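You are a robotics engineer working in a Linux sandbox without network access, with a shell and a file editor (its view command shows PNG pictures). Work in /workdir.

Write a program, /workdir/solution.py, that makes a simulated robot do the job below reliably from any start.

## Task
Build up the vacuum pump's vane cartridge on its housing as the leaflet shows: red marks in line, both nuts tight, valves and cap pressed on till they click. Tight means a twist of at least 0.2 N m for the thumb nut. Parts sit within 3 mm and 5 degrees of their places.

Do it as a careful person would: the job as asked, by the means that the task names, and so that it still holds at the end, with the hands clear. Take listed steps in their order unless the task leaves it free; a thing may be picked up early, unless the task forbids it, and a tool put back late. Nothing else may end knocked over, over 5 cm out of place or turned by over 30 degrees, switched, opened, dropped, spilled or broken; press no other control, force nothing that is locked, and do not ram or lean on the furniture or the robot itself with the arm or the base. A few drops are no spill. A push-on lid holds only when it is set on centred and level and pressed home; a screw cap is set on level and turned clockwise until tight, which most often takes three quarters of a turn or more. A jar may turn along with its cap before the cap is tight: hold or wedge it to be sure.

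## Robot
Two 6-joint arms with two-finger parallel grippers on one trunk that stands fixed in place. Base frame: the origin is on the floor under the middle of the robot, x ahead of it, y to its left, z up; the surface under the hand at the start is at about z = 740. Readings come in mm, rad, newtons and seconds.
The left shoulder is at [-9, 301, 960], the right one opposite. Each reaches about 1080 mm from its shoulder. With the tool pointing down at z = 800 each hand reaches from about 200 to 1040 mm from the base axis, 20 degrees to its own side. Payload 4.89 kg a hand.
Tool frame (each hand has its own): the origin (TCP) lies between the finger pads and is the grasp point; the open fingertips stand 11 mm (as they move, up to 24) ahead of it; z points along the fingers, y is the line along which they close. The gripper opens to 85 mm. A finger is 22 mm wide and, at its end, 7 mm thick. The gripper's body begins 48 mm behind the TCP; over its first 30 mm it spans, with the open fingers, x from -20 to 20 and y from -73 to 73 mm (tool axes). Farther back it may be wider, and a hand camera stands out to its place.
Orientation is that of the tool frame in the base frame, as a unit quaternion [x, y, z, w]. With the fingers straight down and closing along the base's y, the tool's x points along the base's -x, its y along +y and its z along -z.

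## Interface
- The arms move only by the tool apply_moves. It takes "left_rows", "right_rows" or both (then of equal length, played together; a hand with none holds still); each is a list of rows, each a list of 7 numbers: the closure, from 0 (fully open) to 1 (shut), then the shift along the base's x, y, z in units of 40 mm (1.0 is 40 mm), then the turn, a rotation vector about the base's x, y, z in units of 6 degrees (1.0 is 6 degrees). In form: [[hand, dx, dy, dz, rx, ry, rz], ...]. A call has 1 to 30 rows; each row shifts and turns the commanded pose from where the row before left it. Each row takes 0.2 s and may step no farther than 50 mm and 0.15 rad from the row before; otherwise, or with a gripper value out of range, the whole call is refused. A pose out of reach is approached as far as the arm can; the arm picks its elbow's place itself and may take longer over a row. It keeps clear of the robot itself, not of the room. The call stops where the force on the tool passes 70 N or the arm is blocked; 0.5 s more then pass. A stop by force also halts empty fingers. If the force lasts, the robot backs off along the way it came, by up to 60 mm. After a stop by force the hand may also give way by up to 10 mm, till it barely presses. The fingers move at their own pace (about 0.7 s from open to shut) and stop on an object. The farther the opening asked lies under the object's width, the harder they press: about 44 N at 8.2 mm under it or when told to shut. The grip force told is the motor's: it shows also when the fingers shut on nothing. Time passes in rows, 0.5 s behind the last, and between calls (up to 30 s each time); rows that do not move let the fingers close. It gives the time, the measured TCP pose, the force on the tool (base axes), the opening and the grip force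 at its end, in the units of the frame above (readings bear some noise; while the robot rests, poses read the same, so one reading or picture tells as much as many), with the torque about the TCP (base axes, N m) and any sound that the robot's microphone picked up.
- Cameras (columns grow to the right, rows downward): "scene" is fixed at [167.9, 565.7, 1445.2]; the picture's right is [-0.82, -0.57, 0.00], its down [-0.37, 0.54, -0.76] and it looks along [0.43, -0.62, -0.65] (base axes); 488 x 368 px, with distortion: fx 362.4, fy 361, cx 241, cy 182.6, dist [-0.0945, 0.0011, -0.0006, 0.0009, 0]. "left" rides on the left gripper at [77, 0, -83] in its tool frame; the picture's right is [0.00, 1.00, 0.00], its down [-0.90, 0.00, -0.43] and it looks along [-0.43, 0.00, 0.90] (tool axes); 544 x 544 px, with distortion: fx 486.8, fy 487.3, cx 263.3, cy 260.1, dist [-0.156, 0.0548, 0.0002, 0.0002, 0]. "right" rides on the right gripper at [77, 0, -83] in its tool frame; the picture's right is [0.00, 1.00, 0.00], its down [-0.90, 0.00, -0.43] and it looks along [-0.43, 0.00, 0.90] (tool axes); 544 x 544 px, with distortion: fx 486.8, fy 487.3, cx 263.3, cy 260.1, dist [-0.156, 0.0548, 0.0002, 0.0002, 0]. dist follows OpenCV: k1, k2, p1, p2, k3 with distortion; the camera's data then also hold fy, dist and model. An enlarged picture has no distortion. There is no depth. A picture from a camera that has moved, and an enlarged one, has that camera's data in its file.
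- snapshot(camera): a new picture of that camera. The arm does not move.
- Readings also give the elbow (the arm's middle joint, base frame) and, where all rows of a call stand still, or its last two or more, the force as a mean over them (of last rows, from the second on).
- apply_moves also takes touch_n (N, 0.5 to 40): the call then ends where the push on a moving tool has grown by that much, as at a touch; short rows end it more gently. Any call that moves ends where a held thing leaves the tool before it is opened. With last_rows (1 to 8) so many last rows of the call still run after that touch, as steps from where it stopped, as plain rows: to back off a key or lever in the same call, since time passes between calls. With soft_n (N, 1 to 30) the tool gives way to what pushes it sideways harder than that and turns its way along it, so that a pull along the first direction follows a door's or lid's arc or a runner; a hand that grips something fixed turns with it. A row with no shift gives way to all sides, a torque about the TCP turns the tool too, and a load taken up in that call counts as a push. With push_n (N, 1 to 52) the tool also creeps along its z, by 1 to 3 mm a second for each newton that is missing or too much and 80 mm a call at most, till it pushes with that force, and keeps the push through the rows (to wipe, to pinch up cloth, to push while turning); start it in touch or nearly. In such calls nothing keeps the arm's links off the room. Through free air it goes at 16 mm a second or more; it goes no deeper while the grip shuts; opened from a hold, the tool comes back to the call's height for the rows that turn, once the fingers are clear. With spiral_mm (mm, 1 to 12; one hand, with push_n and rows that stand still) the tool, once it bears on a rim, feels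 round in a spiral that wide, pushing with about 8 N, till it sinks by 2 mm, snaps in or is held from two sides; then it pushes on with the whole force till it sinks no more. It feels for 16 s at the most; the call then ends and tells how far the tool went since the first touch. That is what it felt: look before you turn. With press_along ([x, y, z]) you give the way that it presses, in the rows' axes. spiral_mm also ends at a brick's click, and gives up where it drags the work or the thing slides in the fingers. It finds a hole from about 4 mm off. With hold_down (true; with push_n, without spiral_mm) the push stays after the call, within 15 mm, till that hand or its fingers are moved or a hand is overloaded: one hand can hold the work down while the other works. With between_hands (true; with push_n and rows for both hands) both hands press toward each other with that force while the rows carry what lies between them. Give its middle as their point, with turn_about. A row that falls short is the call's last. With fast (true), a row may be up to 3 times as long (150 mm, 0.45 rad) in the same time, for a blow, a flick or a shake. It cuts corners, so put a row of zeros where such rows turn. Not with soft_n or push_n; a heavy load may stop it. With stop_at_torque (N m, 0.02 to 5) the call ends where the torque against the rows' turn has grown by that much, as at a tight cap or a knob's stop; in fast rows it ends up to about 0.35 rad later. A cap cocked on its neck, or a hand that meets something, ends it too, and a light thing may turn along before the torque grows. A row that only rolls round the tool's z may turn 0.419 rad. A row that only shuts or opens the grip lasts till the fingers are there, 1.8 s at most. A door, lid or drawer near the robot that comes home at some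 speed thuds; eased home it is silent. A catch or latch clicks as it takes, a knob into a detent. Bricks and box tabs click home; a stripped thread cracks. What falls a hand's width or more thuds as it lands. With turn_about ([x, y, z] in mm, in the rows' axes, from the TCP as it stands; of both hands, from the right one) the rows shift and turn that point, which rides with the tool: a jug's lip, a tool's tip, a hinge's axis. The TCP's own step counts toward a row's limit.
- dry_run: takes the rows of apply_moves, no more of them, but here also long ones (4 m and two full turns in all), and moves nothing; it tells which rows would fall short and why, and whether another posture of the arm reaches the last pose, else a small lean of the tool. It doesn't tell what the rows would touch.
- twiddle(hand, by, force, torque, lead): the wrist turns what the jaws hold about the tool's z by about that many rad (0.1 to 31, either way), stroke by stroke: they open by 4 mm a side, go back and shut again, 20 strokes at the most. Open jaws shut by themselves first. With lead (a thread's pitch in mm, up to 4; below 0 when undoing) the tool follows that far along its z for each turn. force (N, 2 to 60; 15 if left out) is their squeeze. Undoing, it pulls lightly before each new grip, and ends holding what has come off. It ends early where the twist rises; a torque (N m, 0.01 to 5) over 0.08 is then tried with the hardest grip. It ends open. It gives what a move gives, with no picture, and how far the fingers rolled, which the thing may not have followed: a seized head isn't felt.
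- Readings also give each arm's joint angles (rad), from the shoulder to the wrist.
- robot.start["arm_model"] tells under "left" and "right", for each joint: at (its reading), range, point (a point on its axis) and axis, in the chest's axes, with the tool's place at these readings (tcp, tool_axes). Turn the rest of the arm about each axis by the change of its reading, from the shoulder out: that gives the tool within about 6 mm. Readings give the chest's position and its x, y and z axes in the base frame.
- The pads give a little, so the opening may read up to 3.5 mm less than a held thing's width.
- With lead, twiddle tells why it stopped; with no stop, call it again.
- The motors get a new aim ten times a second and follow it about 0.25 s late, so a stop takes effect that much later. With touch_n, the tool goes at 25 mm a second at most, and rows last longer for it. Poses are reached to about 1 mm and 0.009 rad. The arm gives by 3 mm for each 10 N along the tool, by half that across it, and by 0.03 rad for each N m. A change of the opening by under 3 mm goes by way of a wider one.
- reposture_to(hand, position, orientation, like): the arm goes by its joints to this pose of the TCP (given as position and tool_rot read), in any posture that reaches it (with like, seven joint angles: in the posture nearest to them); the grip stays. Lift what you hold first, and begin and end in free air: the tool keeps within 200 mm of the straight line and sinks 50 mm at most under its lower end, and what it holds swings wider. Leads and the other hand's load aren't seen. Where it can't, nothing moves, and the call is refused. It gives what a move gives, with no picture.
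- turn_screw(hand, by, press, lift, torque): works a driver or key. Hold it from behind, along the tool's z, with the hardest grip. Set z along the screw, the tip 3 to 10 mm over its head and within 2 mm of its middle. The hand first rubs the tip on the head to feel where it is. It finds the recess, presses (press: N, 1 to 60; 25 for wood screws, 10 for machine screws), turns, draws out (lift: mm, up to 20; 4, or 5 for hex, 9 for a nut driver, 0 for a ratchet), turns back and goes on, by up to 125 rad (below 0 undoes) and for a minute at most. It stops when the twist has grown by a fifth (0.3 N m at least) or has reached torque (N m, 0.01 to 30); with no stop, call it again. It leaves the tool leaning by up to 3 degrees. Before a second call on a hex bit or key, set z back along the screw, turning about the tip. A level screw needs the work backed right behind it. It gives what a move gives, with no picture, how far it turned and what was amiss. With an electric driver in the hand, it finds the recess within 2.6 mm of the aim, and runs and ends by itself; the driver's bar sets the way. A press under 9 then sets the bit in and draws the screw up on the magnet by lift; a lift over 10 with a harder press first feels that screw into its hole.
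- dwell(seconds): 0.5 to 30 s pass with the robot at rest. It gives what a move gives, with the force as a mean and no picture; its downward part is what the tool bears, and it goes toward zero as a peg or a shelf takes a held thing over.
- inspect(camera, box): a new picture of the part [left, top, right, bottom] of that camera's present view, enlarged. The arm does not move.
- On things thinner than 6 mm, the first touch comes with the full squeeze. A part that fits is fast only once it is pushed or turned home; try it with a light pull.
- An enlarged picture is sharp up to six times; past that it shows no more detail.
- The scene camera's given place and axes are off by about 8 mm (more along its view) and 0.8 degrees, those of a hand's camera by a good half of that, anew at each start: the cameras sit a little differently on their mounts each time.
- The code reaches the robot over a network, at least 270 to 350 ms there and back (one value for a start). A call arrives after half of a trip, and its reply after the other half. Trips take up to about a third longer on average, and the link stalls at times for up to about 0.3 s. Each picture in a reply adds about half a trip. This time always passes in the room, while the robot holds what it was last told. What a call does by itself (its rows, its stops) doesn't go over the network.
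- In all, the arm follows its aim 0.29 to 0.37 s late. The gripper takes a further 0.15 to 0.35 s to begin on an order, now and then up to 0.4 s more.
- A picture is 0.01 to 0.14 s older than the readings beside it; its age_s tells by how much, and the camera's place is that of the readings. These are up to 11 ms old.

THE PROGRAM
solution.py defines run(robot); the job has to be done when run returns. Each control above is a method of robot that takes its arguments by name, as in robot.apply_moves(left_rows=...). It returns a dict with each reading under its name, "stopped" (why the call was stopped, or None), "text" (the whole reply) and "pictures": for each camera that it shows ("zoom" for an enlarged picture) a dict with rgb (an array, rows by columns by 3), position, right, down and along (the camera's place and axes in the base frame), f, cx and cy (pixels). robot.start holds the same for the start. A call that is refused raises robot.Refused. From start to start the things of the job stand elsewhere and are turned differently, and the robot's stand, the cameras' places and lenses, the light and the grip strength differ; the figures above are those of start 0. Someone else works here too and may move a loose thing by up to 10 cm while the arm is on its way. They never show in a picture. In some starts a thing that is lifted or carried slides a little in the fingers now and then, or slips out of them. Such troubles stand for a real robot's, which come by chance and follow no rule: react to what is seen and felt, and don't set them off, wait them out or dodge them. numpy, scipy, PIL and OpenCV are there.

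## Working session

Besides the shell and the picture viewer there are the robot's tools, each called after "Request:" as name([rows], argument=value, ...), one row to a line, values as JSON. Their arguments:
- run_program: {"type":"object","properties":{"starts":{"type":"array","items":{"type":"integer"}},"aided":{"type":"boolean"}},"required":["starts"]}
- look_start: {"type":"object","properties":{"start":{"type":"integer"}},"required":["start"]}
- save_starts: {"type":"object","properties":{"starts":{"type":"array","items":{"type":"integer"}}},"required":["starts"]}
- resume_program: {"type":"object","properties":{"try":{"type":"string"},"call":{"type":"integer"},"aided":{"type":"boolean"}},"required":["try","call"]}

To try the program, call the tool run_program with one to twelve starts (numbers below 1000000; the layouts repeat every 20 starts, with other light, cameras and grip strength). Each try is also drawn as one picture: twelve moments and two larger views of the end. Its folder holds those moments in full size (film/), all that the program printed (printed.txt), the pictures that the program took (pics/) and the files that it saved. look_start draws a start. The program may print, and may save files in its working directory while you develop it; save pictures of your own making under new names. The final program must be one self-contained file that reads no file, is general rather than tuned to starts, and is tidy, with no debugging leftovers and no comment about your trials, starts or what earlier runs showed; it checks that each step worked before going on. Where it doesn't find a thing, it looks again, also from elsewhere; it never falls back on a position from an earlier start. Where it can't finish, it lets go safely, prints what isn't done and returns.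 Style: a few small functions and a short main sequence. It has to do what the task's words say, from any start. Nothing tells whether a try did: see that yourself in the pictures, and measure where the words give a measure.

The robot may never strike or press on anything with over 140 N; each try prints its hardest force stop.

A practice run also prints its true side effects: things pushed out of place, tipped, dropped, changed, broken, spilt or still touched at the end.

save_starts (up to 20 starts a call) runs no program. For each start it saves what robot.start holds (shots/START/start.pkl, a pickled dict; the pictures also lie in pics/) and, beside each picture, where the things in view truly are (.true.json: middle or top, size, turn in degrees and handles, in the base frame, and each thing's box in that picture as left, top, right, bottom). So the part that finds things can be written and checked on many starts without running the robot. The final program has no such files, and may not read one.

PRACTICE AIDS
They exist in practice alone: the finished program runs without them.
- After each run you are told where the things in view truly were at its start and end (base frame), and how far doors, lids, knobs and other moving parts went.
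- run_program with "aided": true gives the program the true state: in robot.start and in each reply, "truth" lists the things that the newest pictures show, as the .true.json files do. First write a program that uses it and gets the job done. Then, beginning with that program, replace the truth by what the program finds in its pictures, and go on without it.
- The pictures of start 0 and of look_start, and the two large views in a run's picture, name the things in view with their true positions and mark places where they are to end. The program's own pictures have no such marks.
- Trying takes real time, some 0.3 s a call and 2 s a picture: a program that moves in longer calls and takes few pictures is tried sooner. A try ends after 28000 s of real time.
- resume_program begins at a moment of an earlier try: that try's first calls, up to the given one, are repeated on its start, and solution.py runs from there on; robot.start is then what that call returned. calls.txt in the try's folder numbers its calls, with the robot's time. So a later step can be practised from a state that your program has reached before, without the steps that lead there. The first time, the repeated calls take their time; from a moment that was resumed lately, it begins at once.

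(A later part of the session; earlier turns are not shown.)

```bash
cd /workdir && cat src/c_bench.py src/d_arm.py
```

```text
# ---------------------------------------------------------------- the bench

FAMILIES = [[SHORT_STATOR, TALL_STATOR, MIDDLE_PLATE, COVER], [TALL_ROTOR, SHORT_ROTOR],
            [NUT], [CAP], [SEAL], [VALVE], [TALL_VANE], [COLLAR], [SHORT_VANE]]
LEAFLET_HALF_WIDTH, LEAFLET_LENGTH, LEAFLET_LEAN = 209.0, 320.0, 60.0


def wood_at(views, points):
    """Which points of the bench any picture shows as bare wood."""
    return np.any([(lookup(view.colours["wood"], view.project(points)) > 0)
                   & (apply(inverse(view.pose), points)[..., 2] > 50) for view in views], axis=0)


def find_leaflet(views, floor):
    """The leaflet's foot: the edge of the wide gap in the wood behind the housing."""
    cells = np.dstack([*np.mgrid[-600:600:2.0, 0:400:2.0], np.zeros((600, 200))])
    wood = wood_at(views, apply(floor, cells))
    feet = np.mgrid[-220:220:3.0, 70:220:2.0].reshape(2, -1).T

    def bare(yaw, margin):
        half = LEAFLET_HALF_WIDTH + margin
        border = [(x, -margin, 0) for x in np.linspace(-200, 200, 40)]
        border += [(side * half, y, 0) for side in (-1, 1) for y in range(10, 130, 10)]
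        index = np.int32((feet[:, None] + apply(pose(yaw=yaw), border)[:, :2] + [600, 0]) / 2)
        return wood[index[..., 0], index[..., 1].clip(0, 199)].mean(1)

    yaws = np.arange(-15, 15.1, 1.0)
    scores = np.array([bare(yaw, 2) + bare(yaw, 7) - bare(yaw, -2) - bare(yaw, -7) for yaw in yaws])
    turn, foot = np.unravel_index(scores.argmax(), scores.shape)
    paper = floor @ pose(*feet[foot], yaw=yaws[turn], roll=LEAFLET_LEAN)
    return Solid(paper @ pose(0, LEAFLET_LENGTH / 2, -200), (LEAFLET_HALF_WIDTH, LEAFLET_LENGTH / 2, 0.5, 200))


def find_walls(views, z):
    """The walls stand where the wood ends, ahead of the robot and to its right."""
    cells = np.dstack([*np.mgrid[200:1400:4.0, -900:600:4.0], np.full((300, 375), z)])
    wood = wood_at(views, cells)
    back, right = cells[wood.sum(1) > 25, 0, 0].max(), cells[0, wood.sum(0) > 25, 1].min()
    return [Solid(pose(back + 100, 0, z), (100, 2000, 1, 2000)), Solid(pose(0, right - 100, z), (2000, 100, 1, 2000))]


class Bench:
    """What is known of the bench: its fixtures, the loose parts, other things and what is built."""

    def __init__(self, housing, views):
        self.housing, self.z = housing, housing[2, 3] - HOUSING_HEIGHT
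        self.floor = housing @ pose(z=-HOUSING_HEIGHT)
        self.flange = Solid(self.floor, (64, 44, 3, FLANGE_HEIGHT))
        self.leaflet, self.walls = find_leaflet(views, self.floor), find_walls(views, self.z)
        self.rack = self.find_rack(views)
        self.built = [Solid(self.floor, (*PLATE, HOUSING_HEIGHT))]
        self.rotor = np.eye(4)  # how the top rotor sits in the housing's frame
        self.parts, self.clutter = self.pins(), []
        self.upset = set()      # the kinds that may have fallen over
        self.doubts, self.bumps = [], []  # sightings that did not hold, and what the fingers have met

    def find_rack(self, views):
        racks = []
        for view in sorted(views, key=lambda view: -view.colours["steel"][:360].sum()):
            racks = strongest(racks + detect(view, [RACK], self.z, self.open_pixels(view, [self.leaflet])))
            if racks and racks[0].score > 0.7:
                break
        if not racks:
            raise Trouble("the rack is not in sight")
        return racks[0]

    def pins(self):
        return [Part(DOWEL, self.rack.pose @ pose(x, y, SLEEVE_TOP - SLEEVE_DEPTH), 1.0, SLEEVE_DEPTH) for x, y in SLEEVES]

    def empty_sleeves(self):
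        return [pin for pin in self.pins() if not any(overlap(pin, part) for part in self.parts_of(DOWEL))]

    def parts_of(self, kind):
        return [part for part in self.parts if part.kind.upright is kind]

    def sure(self, but=None):
        """The loose parts that have been seen well."""
        return [part for part in self.parts if part is not but and part.score > 0.6]

    def top(self):
        """The topmost plate of the stack."""
        return [solid for solid in self.built if solid.size[:3] == PLATE][-1]

    def add(self, part):
        self.built.append(part)
        if part.kind is COVER:
            self.built += [post(part.pose, 0, 0, 8.6, 17), *[post(part.pose, x, y, 3, 18.3) for x, y in NIPPLES]]

    def fixtures(self):
        """All that stands fast but the flange and the walls."""
        floor, rack = self.floor, self.rack.pose
        return [self.leaflet, self.rack, Solid(rack, (97, 11, 1, 6)), *[post(rack, x, y, 7, SLEEVE_TOP) for x, y in SLEEVES],
                Solid(self.housing, (5.1, 3.5, 1, SHAFT_TOP)), *[post(self.housing, x, y, 3, STUD_TOP) for x, y in STUDS],
                *[post(floor, x, y, 5.5, FLANGE_HEIGHT + 5) for x in (-56, 56) for y in (-36, 36)], *self.built]

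    def obstacles(self, but=None):
        loose = [thing for thing in self.parts + self.clutter if but is None or not overlap(thing, but)]
        return [*self.fixtures(), self.flange, *self.walls, *loose, *self.bumps]

    def around(self, part):
        """What the hand has to keep clear of as it takes a part."""
        if part.tilted:
            return [*self.obstacles(but=part), Solid(raised(self.floor, -1), (2000, 2000, 1, 0))]
        return standing_out(self.obstacles(but=part), part.pose[2, 3] + part.sunk)

    def free_spots(self, kind, but=None):
        """The most open spot in front of the housing on each side, in the housing's frame."""
        solids, best = self.obstacles(but), []
        for side in (1, -1):
            spots = np.array([(side * x, y, 0) for x in range(0, 250, 15) for y in range(-300, -90, 15)], float)
            room = np.min([distance_outside(solid.size, apply(inverse(solid.pose) @ self.floor, spots))
                           for solid in solids], axis=0) - kind.size[0]
            worths = np.minimum(room, 70) - 0.03 * np.linalg.norm(spots, axis=1)
            best.append((worths.max(), *spots[worths.argmax(), :2]))
        return [(x, y) for _, x, y in sorted(best, reverse=True)]

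    def open_pixels(self, view, solids):
        """The pixels near bare wood that these solids do not cover."""
        reach = 45 * view.pixels_per_mm(view.on_plane(view.centre[None], self.z)[0])
        near = cv2.distanceTransform(np.uint8(~view.colours["wood"]), cv2.DIST_L2, 3) < reach
        return near & view.clear & ~silhouettes(view, solids + self.walls, self.z, 2)

    def in_view(self, view, thing):
        return (apply(inverse(view.pose), thing.pose[:3, 3])[2] > 50
                and view.share(view.clear, surround(thing, 0, min(thing.size[3], 24))) > 0.9)

    def visible(self, part, tool):
        """The share of a part that the camera sees past other things from a tool pose."""
        points = np.vstack([surround(part, -1, z, 8) for z in (part.sunk + 2, part.size[3])])
        rays = points + np.linspace(0.02, 1, 40)[:, None, None] * ((tool @ MOUNT)[:3, 3] - points)
        room = np.min([distance_from(solid, rays).min(0) for solid in self.obstacles(but=part)], axis=0)
        local = apply(inverse(tool @ MOUNT), points)
        return np.mean((room > 0) & (abs(local[:, :2]).max(1) < 0.5 * local[:, 2]))

    def doubted(self, kind, spot):
        """Whether a close look has twice failed to show a kind at a spot."""
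        return sum(other is kind.upright and np.linalg.norm((at - spot)[:2]) < 12 for other, at in self.doubts) > 1

    def forget(self, part, doubt=False):
        self.parts = [other for other in self.parts if other is not part]
        if doubt:
            self.doubts.append((part.kind.upright, part.middle))

    def keep(self, found, certain=False):
        found = [part for part in found if certain or not self.doubted(part.kind, part.middle)]
        self.parts = strongest(found + [part for part in self.parts if part.score > 0.25])

    def observe(self, view, wanted):
        """Bring the loose things up to date with one picture."""
        perched = [part for part in self.parts if part.pose[2, 3] > self.z + 5]
        free = self.open_pixels(view, [*self.fixtures(), self.flange, *perched])
        for part in self.parts:
            if self.in_view(view, part) and view.share(free, surround(part, -1, part.size[3])) > 0.8:
                part.score *= 0.85 * (view.share(view.colours["wood"], surround(part, -1, part.size[3])) < 0.5)
        found = []
        for family in FAMILIES:
            kinds = [kind for kind in family if kind in wanted]
            new = detect(view, kinds, self.z, free) if kinds else []
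            if family[0].colour != "black":
                free &= ~silhouettes(view, new, self.z, 1.5)
            found += [part for part in new if not any(overlap(part, solid) for solid in (self.flange, self.rack))]
        self.keep(found + self.racked_vanes(view) * (TALL_VANE in wanted))
        self.note_clutter(view, free)

    def racked_vanes(self, view):
        slots = [Part(TALL_VANE, self.rack.pose @ pose(x, y, RACK_HEIGHT - SLOT_DEPTH), 0.9, SLOT_DEPTH) for x, y in SLOTS]
        return [vane for vane in slots if self.in_view(view, vane)
                and view.share(view.colours["brown"], np.vstack([surround(vane, -1.5, z) for z in (12, 21)])) > 0.2]

    def racked_pins(self, view):
        return [pin for pin in self.empty_sleeves() if refind(view, DOWEL.above(48), pin.pose, 3).score > 0.42]

    def note_clutter(self, view, free):
        """Keep as an obstacle whatever else lies on the wood."""
        scale = view.pixels_per_mm(view.on_plane(view.centre[None], self.z)[0])
        rest = free & ~view.colours["wood"] & ~silhouettes(view, [*self.fixtures(), self.flange, *self.parts], self.z, 5)
        rest = cv2.morphologyEx(np.uint8(rest), cv2.MORPH_OPEN, np.ones((int(3 * scale) + 1,) * 2))
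        self.clutter = [thing for thing in self.clutter if not self.in_view(view, thing)]
        for contour in cv2.findContours(rest, cv2.RETR_EXTERNAL, cv2.CHAIN_APPROX_SIMPLE)[0]:
            (x, y), (length, width), yaw = cv2.minAreaRect(np.float32(view.on_plane(contour[:, 0], self.z)[:, :2]))
            thing = Solid(pose(x, y, self.z, yaw), (length / 2, width / 2, 1, min(60, 1.5 * min(length, width))))
            if (max(length, width) < 120 and x > self.housing[0, 3] - 430
                    and view.share(view.colours["wood"], surround(thing, 4, 0)) > 0.6):
                self.clutter.append(thing)

    def evidence(self, view, kind, but=None):
        """How much each pixel of a picture speaks for a lost part or, below 0, against it."""
        loose, fixed = self.sure(but), [*self.fixtures(), self.flange]
        red_marks = post(self.floor, 0, -PLATE[1], 7, top_of(self.top()) - self.z)
        alike = [self.leaflet, *self.walls, *loose, red_marks, *[part for part in self.built if part.size[:3] != PLATE]]
        alike += [thing for thing in self.clutter if min(thing.size[:2]) > kind.size[0] + 12]
        alike += {"steel": fixed, "black": fixed, "blue": [self.flange, self.built[0]]}.get(kind.colour, [])
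        shows = cv2.morphologyEx(np.uint8(view.colours[kind.colour]), cv2.MORPH_CLOSE, np.ones((5, 5))) > 0
        bare = view.colours["wood"] & ~silhouettes(view, fixed + loose, self.z, 1)
        return np.float32(np.where(shows & ~silhouettes(view, alike, self.z, 2), 1, -0.4 * bare))

    def clues(self, view, kind):
        """The spots where a picture shows a patch of a part's colour that nothing known accounts for."""
        patches = cv2.morphologyEx(np.uint8(self.evidence(view, kind) > 0), cv2.MORPH_OPEN, np.ones((3, 3)))
        _, _, stats, pixels = cv2.connectedComponentsWithStats(patches)
        supports, found = [self.flange, self.rack, self.top()], []
        for area, pixel in zip(stats[1:, cv2.CC_STAT_AREA], pixels[1:]):
            ray = view.on_plane(np.tile(pixel, (24, 1)), self.z + np.arange(120, 0, -5)[:, None])
            hits = np.min([distance_from(support, ray - 5 * UP) for support in supports], axis=0) < 0
            spot = ray[hits.argmax() if hits.any() else -1]
            share = area / view.pixels_per_mm(spot) ** 2 / (2 * kind.size[0] * kind.height)
            if 0.1 < share < 6 and spot[1] < 380 and spot[0] > self.housing[0, 3] - 440 and not self.doubted(kind, spot):
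                found.append((abs(np.log(share)), spot))
        return [spot for _, spot in sorted(found, key=lambda entry: entry[0])[:4]]

    def ground(self, spot, but=None):
        """A function that gives the height of the bench, or of what stands on it, under points near a spot."""
        corner = spot[:2] - 150
        cells = np.dstack([*np.mgrid[:300, :300][::-1], np.zeros((300, 300))]) + [*corner, 0]
        heights = np.full((300, 300), self.z, np.float32)
        for solid in [*self.fixtures(), self.flange, *self.sure(but)]:
            if leaning(solid.pose) < 4 and distance_from(solid, spot) < 150:
                covered = distance_outside(solid.size, apply(inverse(solid.pose), cells)) < -1.5
                heights[covered] = heights[covered].clip(top_of(solid))
        return lambda points: cv2.remap(heights, np.float32(points[..., :2] - corner), None, cv2.INTER_NEAREST,
                                        borderMode=cv2.BORDER_REPLICATE)

    def make_out(self, views, kind, spot, radius, but=None):
        """The best match for a part near a spot, however it may lie there."""
        evidence = [self.evidence(view, kind, but) for view in views]
        return find_fallen(views, evidence, kind, spot, radius, self.ground(spot, but))

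    def search_top(self, view, support, kinds):
        """Look for small parts that rest on the flange, the rack or the stack."""
        z = top_of(support)
        layer = Solid(raised(support.pose, support.size[3]), (*support.size[:3], 16))
        free = view.clear & silhouettes(view, [layer], z, 6) & ~silhouettes(view, standing_out(self.fixtures(), z), z, 0)
        self.keep([part for kind in kinds if kind.size[1] < 20 for part in detect(view, [kind], z, free, 12)
                   if part.score > 0.56 and distance_from(support, raised(part.pose, -9)[:3, 3]) < -1.5])

    def watch_rotor(self, view, housing):
        """Note how the top rotor sits, as long as it is in sight."""
        rotors = [part for part in self.built if isinstance(part, Part) and part.kind in (TALL_ROTOR, SHORT_ROTOR)]
        if rotors and top_of(rotors[-1]) > top_of(self.top()) - 2:
            seat = housing @ inverse(self.housing) @ rotors[-1].pose
            seen = fit([view], rotors[-1].kind.above(12), seat, (0.4, 0.4, 0, 0, 0, 4), 1.5)
            self.rotor = inverse(seat) @ seen.pose if seen.score > 0.4 else np.eye(4)


# ---------------------------------------------------------------- the arms

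DOWN = pose(pitch=180)
FULL_OPENING = 85.3
WRIST_BACK, WRIST_INSET, WRIST_LINK, FOREARM_OFFSET, ARM_REACH = 242.0, 134.0, 100.0, 127.0, 812.0
STILL = [0.0] * 6


def tip_ahead(opening):
    """How far the fingertips stand ahead of the TCP; they swing on links as they close."""
    return np.sqrt(57.5 ** 2 - (37 - (FULL_OPENING - opening) / 2) ** 2) - 33.3


def raised(matrix, height):
    return nudged(matrix, height * UP)


def aimed(point, distance, yaw, pitch=0.0, aside=0.0):
    """The tool pose from which the camera looks at a point."""
    return pose(*point, yaw, pitch) @ DOWN @ pose(pitch=-25.5) @ pose(0, aside, -distance, yaw=90) @ inverse(MOUNT)


class Arm:
    def __init__(self, robot, side):
        self.robot, self.side, self.camera = robot, side, Camera()
        self.lens = robot.start["pictures"][side]
        self.outward = 1 if side == "left" else -1
        self.base = np.add(robot.start["arm_model"][side]["point"][0], robot.start["chest position"])
        self.rest = pose(450, 370 * self.outward, 1080) @ DOWN
        self.opening = FULL_OPENING
        self.latched = False  # whether the part last taken has been heard to click, and not to come off since
        self.housing = None   # the housing's pose as this arm's camera sees it
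        self.held = None      # the grip on the part in the fingers
        self.note(robot.start)

    def note(self, reply):
        self.tool = pose(*reply[self.side + "_position"])
        self.tool[:3, :3] = Rotation.from_quat(reply[self.side + "_tool_rot"]).as_matrix()
        self.width = reply[self.side + "_width"]
        for sound in re.findall("snap|click|pop", str(reply.get("heard"))):
            self.latched = sound != "pop"
        return reply

    # ---- what the arm can do

    def wrist(self, tool):
        """The wrist's centre, the way its link points, and the way across the arm's plane."""
        centre = apply(tool, -WRIST_BACK * UP)
        x, y, _ = centre - self.base
        angle = np.arctan2(y, x) + self.outward * np.arcsin(min(1, WRIST_INSET / np.hypot(x, y)))
        across = np.array([-np.sin(angle), np.cos(angle), 0])
        link = np.cross(tool[:3, 2], across)
        return centre, link / np.linalg.norm(link), across

    def twist(self, tool):
        """How far the last joint is turned from its middle."""
        x, y, _ = self.wrist(tool)[1] @ tool[:3, :3]
        return np.degrees(np.arctan2(-y, -x))

    def joints(self, tool):
        """The middles of the three housings at the end of the forearm."""
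        centre, link, across = self.wrist(tool)
        inner = centre - WRIST_LINK * link
        return np.array([centre, inner, inner + self.outward * FOREARM_OFFSET * across])

    def reaches(self, tool):
        """Whether the arm gets to a pose, with its wrist clear of the other hand at its rest."""
        joints = self.joints(tool)
        span = np.sqrt(np.sum((joints[1] - self.base) ** 2) - WRIST_INSET ** 2)
        room = np.linalg.norm(joints[:, :2] - self.rest[:2, 3] * [1, -1], axis=1).min()
        return 140 < span < ARM_REACH and abs(self.twist(tool)) < 160 and room > 210

    # ---- moving

    def rows(self, start, end, pace):
        """Rows along a straight line, turning the way round that the wrist can go."""
        turn = self.twist(end) - self.twist(start)
        turn += wrap(heading(end) - heading(start) - turn)
        lean = turn_between(start, pose(yaw=-turn) @ end)
        shift = end[:3, 3] - start[:3, 3]
        count = int(max(np.linalg.norm(shift) / pace, np.hypot(turn, np.linalg.norm(lean)) / 8.2)) + 1
        poses = [pose(yaw=turn * k / count) @ nudged(start, 0, lean * k / count) for k in range(count + 1)]
        return [[*shift / count / 40, *turn_between(a, b) / 6] for a, b in zip(poses, poses[1:])]

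    def play(self, rows, **options):
        """Run rows; only a guarded move may be stopped, and nothing held may get lost."""
        rows = [[float(v) for v in (1 - self.opening / FULL_OPENING, *row)] for row in rows]
        for first in range(0, len(rows), 30):
            reply = self.note(self.robot.apply_moves(**{self.side + "_rows": rows[first:first + 30]}, **options))
            if self.held and not self.held.fits(self.width):
                name, self.held = self.held.kind.name, None
                raise Trouble(f"the {name} has left the fingers")
            if reply["stopped"] and not options:
                raise Trouble(f"the {self.side} arm {reply['stopped']}")
            if reply["stopped"]:
                break
        return reply

    def move(self, *poses, pace=45.0, **options):
        """Go through poses, with a pause at each corner so that it is not cut."""
        rows, start = [], self.tool
        for end in poses:
            if end is poses[-1] or not np.allclose(start, end, rtol=0, atol=[0.02, 0.02, 0.02, 3]):
                rows += self.rows(start, end, pace) + [STILL] * (not options)
                start = end
        return self.play(rows, **options)

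    def settle(self, tool, point, tolerance):
        """Correct the pose till a point of the tool's frame stands at its place."""
        for _ in range(4):
            error = apply(tool, point) - apply(self.tool, point)
            askew = np.linalg.norm(turn_between(self.tool, tool)) > 0.55
            if np.linalg.norm(error * [1, 1, 0.5]) < tolerance and not askew:
                break
            self.play(self.rows(self.tool, tool if askew else nudged(self.tool, error), 45))

    def lower(self, z, touch):
        """Go straight down till the TCP is at a height or the push has grown by touch newtons."""
        return self.move(raised(self.tool, min(z - self.tool[2, 3], -1.0)), pace=3, touch_n=touch)

    def wiggle(self, centre, radius, twist):
        """Push down lightly while going to and fro across a spot, each time in a new direction."""
        share = np.linspace(0, 1, 29)
        way = radius * np.sin(7 * np.pi * share) * np.exp(1j * np.pi * share)
        path = np.c_[centre[0] + way.real, centre[1] + way.imag, twist * np.sin(4 * np.pi * share)]
        steps = np.diff(path, axis=0, prepend=[[*self.tool[:2, 3], 0]])
        return self.play([[x / 40, y / 40, 0, 0, 0, yaw / 6] for x, y, yaw in steps], push_n=5, press_along=[0, 0, -1])

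    def set_fingers(self, opening):
        self.held, self.opening = None, float(np.clip(opening, 0, FULL_OPENING))
        self.play([STILL])

    # ---- looking

    def snapshot(self):
        return self.camera.view(self.robot.snapshot(camera=self.side)["pictures"][self.side], self.tool[:3, 3])

    def close_up(self, point, radius):
        """An enlarged picture of what lies within a radius of a point."""
        lens, local = self.lens, apply(inverse(self.tool @ MOUNT @ self.camera.error), point)
        flat = local[:2] / local[2]
        half = np.clip(lens["f"] * radius / local[2], 46, 270)
        middle = flat * (1 + lens["dist"][0] * flat @ flat) * lens["f"] + [lens["cx"], lens["cy"]]
        middle = np.clip(middle, half, len(lens["rgb"]) - half)
        reply = self.robot.inspect(camera=self.side, box=[float(v) for v in (*middle - half, *middle + half)])
        return self.camera.view(reply["pictures"]["zoom"], self.tool[:3, 3])
```

```bash
cd /workdir && cat src/e_plan.py dev/debug.py
```

```text
# ---------------------------------------------------------------- planning grips

BODY = np.array([(100.0, 0, -87), (-55, 0, -86), (48, 0, -190), (-48, 0, -190)])


@dataclass(eq=False)
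class Step:
    """A place for a part, in the housing's frame."""
    kind: Kind
    x: float
    y: float
    z: float
    gates: tuple          # the heights at which the part meets something that guides it
    surface: float = None  # the height that the fingertips must stay over
    finish: str = ""
    period: float = None  # the turn after which the part is right again; 0 for any turn
    gap: float = 5.0      # how far the fingers open to let go

    def __post_init__(self):
        self.surface = self.z if self.surface is None else self.surface
        self.period = self.kind.period if self.period is None else self.period


def box_points(xs, ys, zs, spacing):
    """Points on the leading face and the two x faces of a box in the tool's frame."""
    x, y, z = (np.linspace(*ends, int(abs(ends[1] - ends[0]) / step) + 2)
               for ends, step in ((xs, spacing), (ys, spacing), (zs, 2 * spacing)))
    return np.vstack([np.stack(np.meshgrid(*axes), -1).reshape(-1, 3) for axes in ((x, y, zs[:1]), (xs, y, z))])


@lru_cache(maxsize=30)
def hand_points(held, opened):
    """The room that the hand takes as its fingers go from one opening to a wider one."""
    tip, inner, outer = tip_ahead(held), held / 2, opened / 2
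    spread = 65 + 12 * opened / FULL_OPENING
    finger = np.vstack([box_points((-11, 11), (inner, outer + 7), (tip, tip - 7), 3),
                        box_points((-11, 11), (inner, outer + 12.5), (tip - 6, tip - 41), 4),
                        box_points((-15, 15), (inner, outer + 33), (tip - 41, tip - 60), 4),
                        box_points((-17.5, 17.5), (min(inner, 9), spread), (tip - 63, -51), 5),
                        box_points((-20, 20), (0, spread), (-51, -106), 5)])
    barrel = [outline(r, r, r, 20)[0] + z * UP for r, z in ((38, -106), (45, -140), (48, -190))]
    return np.vstack([finger, finger * [1, -1, 1], *barrel, box_points((40, 100), (-18, 18), (-87, -125), 5),
                      box_points((-55, -30), (-18, 18), (-86, -125), 5)])


def clearances(arm, tools, points, solids):
    """How much room the hand and the forearm's end have at some poses near one another, up to 6 mm."""
    points, joints = np.array([apply(tool, points) for tool in tools]), np.array([arm.joints(tool) for tool in tools])
    room, lowest, span = np.full(len(tools), 6.0), points[..., 2].min(0), 150 + 3 * max(map(leaning, tools))
    for solid in solids:
        room = np.minimum(room, distance_from(solid, joints).min(1) - 62)
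        if distance_from(solid, apply(tools[0], -20 * UP)) < span:
            room = np.minimum(room, distance_from(solid, points[:, lowest < top_of(solid) + 6]).min(1, initial=6.0))
    return room


def headroom(arm, tool, points, solids):
    """How far over a pose the hand has room enough to move fast."""
    heights = np.arange(0, 130, 10)
    rooms = clearances(arm, [raised(tool, height) for height in heights], points, solids)
    return heights[np.argmax(rooms >= min(4.5, rooms.max() - 1))]


def standing_out(solids, z):
    """The solids that rise over a surface which the hand is not going to pass."""
    return [solid for solid in solids if top_of(solid) > z + 1]


def in_reach(arm, tool):
    """Whether the arm gets to a pose from above, with its wrist and the hand's body off the bench."""
    lowest = min(apply(tool, BODY)[:, 2].min(), arm.joints(tool)[:, 2].min() - 62)
    return (lowest > arm.housing[2, 3] - HOUSING_HEIGHT + 10
            and arm.reaches(tool) and arm.reaches(raised(tool, max(0, 890 - tool[2, 3]))))


@dataclass(eq=False)
class Grip:
    """A way to hold a part: its pose in the tool's frame, its width, and the opening round it."""
    kind: Kind
    pose: np.ndarray
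    width: float
    opened: float
    turned: "Grip" = None  # the same grip on the part as it is set down, if it is turned on the way

    @property
    def carried(self):
        return self.turned or self

    def tool(self, place):
        return place @ inverse(self.pose)

    def points(self, gap):
        return hand_points(max(0, self.width - 2), self.width + gap)

    def fits(self, width):
        return max(1.5, self.width - 4) < width < self.width + 2

    def lift(self, depth):
        """How far over its seat the part is let go, if that lies so deep under a surface."""
        tips = apply(inverse(self.pose), [(x, 0, tip_ahead(self.width)) for x in (-11, 11)])
        return max(0.0, depth + 0.8 - tips[:, 2].min())

    def contact(self):
        """How much of the part's axis lies between the pads."""
        kind = self.kind.upright
        axis = apply(self.pose @ self.kind.turn, np.outer(np.arange(kind.neck + 1.5, kind.height - 1, 0.25), UP))
        return 0.25 * np.sum((abs(axis[:, 0]) < 11) & (abs(axis[:, 2] - tip_ahead(self.width) + 15) < 15))


def grip_of(kind, yaw, shift, gap, lean, bite):
    a, b, r, height = kind.size
    width = 2 * (r + (a - r) * abs(np.sin(np.radians(yaw))) + (b - r) * abs(np.cos(np.radians(yaw)))) * (bite > 0)
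    lowest = (1.2 if height > 6 else 0.3) + 11 * np.sin(np.radians(abs(lean)))
    tips = pose(yaw=yaw) @ pose(shift, 0, max(height - bite, lowest), pitch=lean)
    return Grip(kind, inverse(tips @ DOWN @ pose(z=-tip_ahead(max(0, width - 2)))), width, width + gap)


def plain_grips(kind, exact):
    """Batches of like grips that keep a part as it rests, with their costs; exact ones stand upright."""
    a, b, r, _ = kind.size
    reach = 7 if r == b else 9 if a < 20 else 18 if exact else 36
    shifts = [0] if kind is NUT and exact else np.linspace(-reach, reach, 19 if exact else 7)
    skews = [0] if exact or a > 20 else [0, 90] if kind.righted else [0, 90, 75, 105, 60, 120]
    ways = [range(0, 360, 15)] if r == b else [(skew, skew + 180) for skew in skews]
    if kind.righted and kind.size[3] > 5 and r < b:
        shifts = [0]
    leans = [0] if exact or kind.height < 6 else [0, -12, 12, -22, 22, -30, 30]
    bites = [kind.bite] if exact or kind.righted else [kind.bite, 4.0]
    styles = [(1.8 * abs(shift) / reach + 0.1 * abs(lean) + 0.25 * (13 - gap) + 2 * (bite < kind.bite)
               + 3 * (yaws[0] % 90 > 0), yaws, (shift, gap, lean, bite))
              for yaws in ways for shift in shifts for gap in (13, 8, 5) for lean in leans for bite in bites]
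    for cost, yaws, style in sorted(styles, key=lambda style: style[0]):
        yield cost, [grip_of(kind, yaw, *style) for yaw in yaws]


def turning_grip(kind, side, shift, gap, lean):
    """A grip that leans toward the end that is to come up, with the camera on one side or the other."""
    grip = grip_of(kind, 90 - 90 * side, side * shift, gap, side * lean, kind.bite)
    return replace(grip, turned=replace(grip, kind=kind.righted, pose=grip.pose @ kind.turn @ inverse(kind.righted.turn)))


def turning_grips(kind):
    """Batches of like grips that give a fallen part a quarter turn, with their costs."""
    styles, drop = [], 0.7 if kind.upright in (TALL_VANE, SHORT_VANE) else 7
    for lean in (35, 42, 49, 55, 61):
        grips = {shift: turning_grip(kind, 1, shift, 0, lean) for shift in np.arange(-12, kind.size[0] + 15, 0.5)}
        worths = {shift: min(grip.contact(), 8) - 0.5 * grip.turned.lift(0) + 0.01 * shift
                  for shift, grip in grips.items() if grip.contact() > 2 and grip.turned.lift(0) < drop}
        if worths:
            shift = max(worths, key=worths.get)
            styles += [(0.25 * (13 - gap) + 0.05 * abs(lean - 45) + 0.4 * (8.6 - worths[shift]), side, shift, gap, lean)
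                       for side in (1, -1) for gap in (13, 8, 5)]
    for cost, *style in sorted(styles):
        grip = turning_grip(kind, *style)
        yield cost, [replace(grip, pose=grip.pose @ pose(yaw=spin)) for spin in np.arange(0, 360, kind.period or 15)]


def best_setting(arm, grip, step, seat, solids):
    """Of the ways round that a held part may go to its seat, the roomiest: its room and pose."""
    seats = [seat @ pose(yaw=turn) for turn in np.arange(0, 360, step.period or 10)]
    tools = {k: grip.tool(raised(seat, grip.lift(step.surface - step.z))) for k, seat in enumerate(seats)}
    tools = {k: tool for k, tool in tools.items() if in_reach(arm, tool)}
    if not tools:
        return -np.inf, None
    solids = standing_out(solids, seat[2, 3] + step.surface - step.z)
    room = clearances(arm, list(tools.values()), grip.points(step.gap), solids)
    best = np.argmax(np.minimum(room, 3) - [0.004 * abs(arm.twist(tool)) for tool in tools.values()])
    return room[best], seats[list(tools)[best]]


def best_grip(arm, part, batches, bench, step, seat):
    """The roomiest grip on a part that has room at the part's next seat too."""
    best, best_worth, settings = None, -np.inf, {}
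    near, solids = bench.around(part), bench.obstacles(but=part)
    for cost, grips in batches:
        if 10 - cost < best_worth + 0.5:
            break
        grips = [grip for grip in grips if in_reach(arm, grip.tool(part.pose)) and grip.lift(part.sunk) < 0.6]
        if not grips:
            continue
        tools = [grip.tool(part.pose) for grip in grips]
        rooms = clearances(arm, tools, grips[0].points(grips[0].opened - grips[0].width), near)
        for grip, tool, room in zip(grips, tools, rooms):
            key = tuple(np.round(grip.carried.pose[:3, 0 if step.period else 2:], 2).flat)
            if room > 1.2 and key not in settings:
                settings[key] = best_setting(arm, grip.carried, step, seat, solids)[0]
            if room > 1.2 and settings[key] > 0.2:
                worth = min(room, 5) + 2 * min(settings[key], 2.5) - cost - 0.004 * abs(arm.twist(tool))
                if worth > best_worth:
                    best, best_worth = grip, worth
    return best


def best_drag(arm, part, solids):
    """Where shut fingertips can bear on a part, and the shift that slides it into the open."""
    solids, border = standing_out(solids, part.pose[2, 3] - rise(part)), surround(part, -1, 0.5)
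    level = pose(*apply(part.pose, part.size[3] * UP) - part.size[3] * UP, heading(part.pose))
    shifts = 45 * outline(1, 1, 1, 24)[1]
    paths = border + shifts[:, None, None] * np.linspace(0, 1, 7)[:, None, None]
    room = np.min([distance_outside(solid.size, apply(inverse(solid.pose), paths)).min(2) for solid in solids], axis=0)
    worths = np.minimum(room[:, -1], 70) + 20 * np.minimum(room.min(1) - room[0, 0], 0) - 0.2 * shifts[:, 0]
    spots = product(*(np.linspace(-1, 1, count) * max(half - 9, 5) for half, count in zip(part.size, (7, 5))))
    tools = (grip_of(part.kind, yaw, 0, 0, lean, 0).tool(level @ pose(*spot, 11 * np.sin(np.radians(abs(lean)))))
             for lean, spot, yaw in product((0, 15, -15), sorted(spots, key=np.linalg.norm), range(0, 360, 15)))
    tools = list(islice((tool for tool in tools if in_reach(arm, tool)
                         and clearances(arm, [tool], hand_points(0, 0), solids)[0] > 1), 40))
    for shift in shifts[np.argsort(-worths)[:4]] if tools else ():
        rooms = np.min([clearances(arm, [nudged(tool, share * shift) for tool in tools], hand_points(0, 0), solids)
                        for share in (0, 0.5, 1)], axis=0)
        best = np.argmax(np.minimum(rooms, 3) - [0.15 * apart(tool, part.pose) for tool in tools])
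        if rooms[best] > 1:
            return tools[best], shift
    return None


# ---- dev only
import pickle, time, re, traceback, sys, base64, zlib
np.set_printoptions(precision=2, suppress=True, linewidth=200)
_N, _CALLS, _T, _SPY = [0], [0], [0.0], []
_KINDS = [SEAL, TALL_ROTOR, SHORT_ROTOR, TALL_STATOR, SHORT_STATOR, TALL_VANE, SHORT_VANE, MIDDLE_PLATE, COVER, DOWEL, COLLAR, NUT, CAP, VALVE, HOUSING, RACK]
_KINDS += [f for k in _KINDS for f in FALLEN.get(k, [])]
def _kid(kind): return next(i for i, k in enumerate(_KINDS) if k.name == kind.name and k.size == kind.size and np.allclose(k.turn, kind.turn))
def say(*words, view=None, parts=(), views=(), ctx=None):
    tag = ""
    if ctx:
        job, part, radius = ctx; tag = f"[e{_CALLS[0]}]"
        pickle.dump(dict(bench={k: _pack(v) for k, v in vars(job.bench).items()}, part=_pack(part), index=next((i for i, p in enumerate(job.bench.parts) if p is part), None), radius=radius, seen=_pack(parts[0]), truth=_SPY[0].truth,
                         views=[(v.picture, v.camera.error, v.camera.scale, v.camera.offset, v.camera.wood) for v in views]), open(f"e{_CALLS[0]:04d}.pkl", "wb"))
        tag += " T:" + str([(t["centre"], t.get("tilt")) for t in _SPY[0].truth or [] if t["name"] == words[1]])
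    if view is not None:
        _N[0] += 1; tag = f"[v{_N[0]}]"
        im = view.rgb[..., ::-1].copy()
        for p in (parts if words[0] == "search" else parts[:1]):
            e = moved(p.kind.edges, p.pose); e = e[showing(e, view.pose[:3, 3])]
            for u in view.project(e[:, 0]):
                if abs(u).max() < 2000: cv2.circle(im, (int(u[0] * 8), int(u[1] * 8)), 6, (0, 255, 0), -1, cv2.LINE_AA, 3)
        cv2.imwrite(f"v{_N[0]:03d}.jpg", im)
        pickle.dump((words[0], view.picture, view.camera.error, view.camera.scale, view.camera.offset, view.camera.wood, [(_kid(p.kind), p.pose, p.score) for p in parts], _SPY[0].truth), open(f"v{_N[0]:03d}.pkl", "wb"))
        if _SPY[0].truth and words[0] in ("check", "search"):
            tag += " T:" + str([(t["centre"], t.get("tilt")) for t in _SPY[0].truth if t["name"] == words[1]])
    print(f"c{_CALLS[0]} {_T[0]:.0f}s", *[f"{w:.2f}" if isinstance(w, float) else w for w in words], tag, flush=True)
_view_init = View.__init__
def _init(self, picture, camera):
    _view_init(self, picture, camera); self.picture = dict(picture)
View.__init__ = _init
def _pack(x):
    if isinstance(x, Part): return ("P", _kid(x.kind), x.pose, float(x.score), x.sunk)
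    if isinstance(x, Solid): return ("S", x.pose, x.size)
    if isinstance(x, Grip): return ("G", _kid(x.kind), x.pose, x.width, x.opened)
    if isinstance(x, set): return ("K", [_kid(k) for k in x])
    if isinstance(x, list): return [_pack(v) for v in x]
    if isinstance(x, tuple) and isinstance(x[0], Kind): return ("D", _kid(x[0]), x[1])
    return x
def _unpack(x):
    if isinstance(x, list): return [_unpack(v) for v in x]
    if isinstance(x, tuple) and isinstance(x[0], str):
        return {"P": lambda k, *r: Part(_KINDS[k], *r), "S": Solid, "G": lambda k, *r: Grip(_KINDS[k], *r), "D": lambda k, at: (_KINDS[k], at), "K": lambda l: {_KINDS[k] for k in l}}[x[0]](*x[1:])
    return x
def checkpoint(job):
    state = dict(bench={k: _pack(v) for k, v in vars(job.bench).items()}, todo=len(job.todo), arm=job.arms.index(job.arm),
                 arms=[(dict(vars(a.camera), offsets=a.camera.offsets[-9:]), a.housing, a.opening, _pack(a.held), {k: (v if k != "rgb" else [0] * len(v)) for k, v in a.lens.items()}, a.base) for a in job.arms])
    pickle.dump(state, open(f"state_{_CALLS[0]:04d}.pkl", "wb"))
    if job.todo and not job.arm.held: say("== step", len(STEPS) - len(job.todo), job.todo[0].kind.name)
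def restore(job, state):
    job.bench = Bench.__new__(Bench); vars(job.bench).update({k: _unpack(v) for k, v in state["bench"].items()})
    job.todo, job.arm = STEPS[len(STEPS) - state["todo"]:], job.arms[state["arm"]]
    for a, (cam, a.housing, a.opening, held, a.lens, a.base) in zip(job.arms, state["arms"]):
        vars(a.camera).update(cam); a.held = _unpack(held)
class _Spy:
    def __init__(s, robot): s.r = robot; s.start = robot.start; s.Refused = robot.Refused; s.truth = None; _SPY.append(s)
    def __getattr__(s, name):
        def call(**a):
            _CALLS[0] += 1
            r = getattr(s.r, name)(**a)
            _T[0] = r.get("t", _T[0])
            heard = [(k, v) for k, v in r.items() if "sound" in k or "heard" in k]
            if (r.get("stopped") and "as much as was asked" not in r["stopped"]) or heard: say("  !", name, (r.get("stopped") or "")[:110], heard)
            if r.get("truth"): s.truth = r["truth"]
            return r
        return call
STATE = None
_run = run
def run(robot):
    t = time.process_time()
    if STATE:
        robot.start["pictures"] = {"left": None, "right": None}
        def explore(job): restore(job, pickle.loads(zlib.decompress(base64.b64decode(STATE)))); resumed(job)
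        Job.explore = explore
    try: _run(_Spy(robot))
    except Exception: traceback.print_exc(file=sys.stdout)
    say("cpu", time.process_time() - t)
    print("." * 1100)
def resumed(job): pass
```

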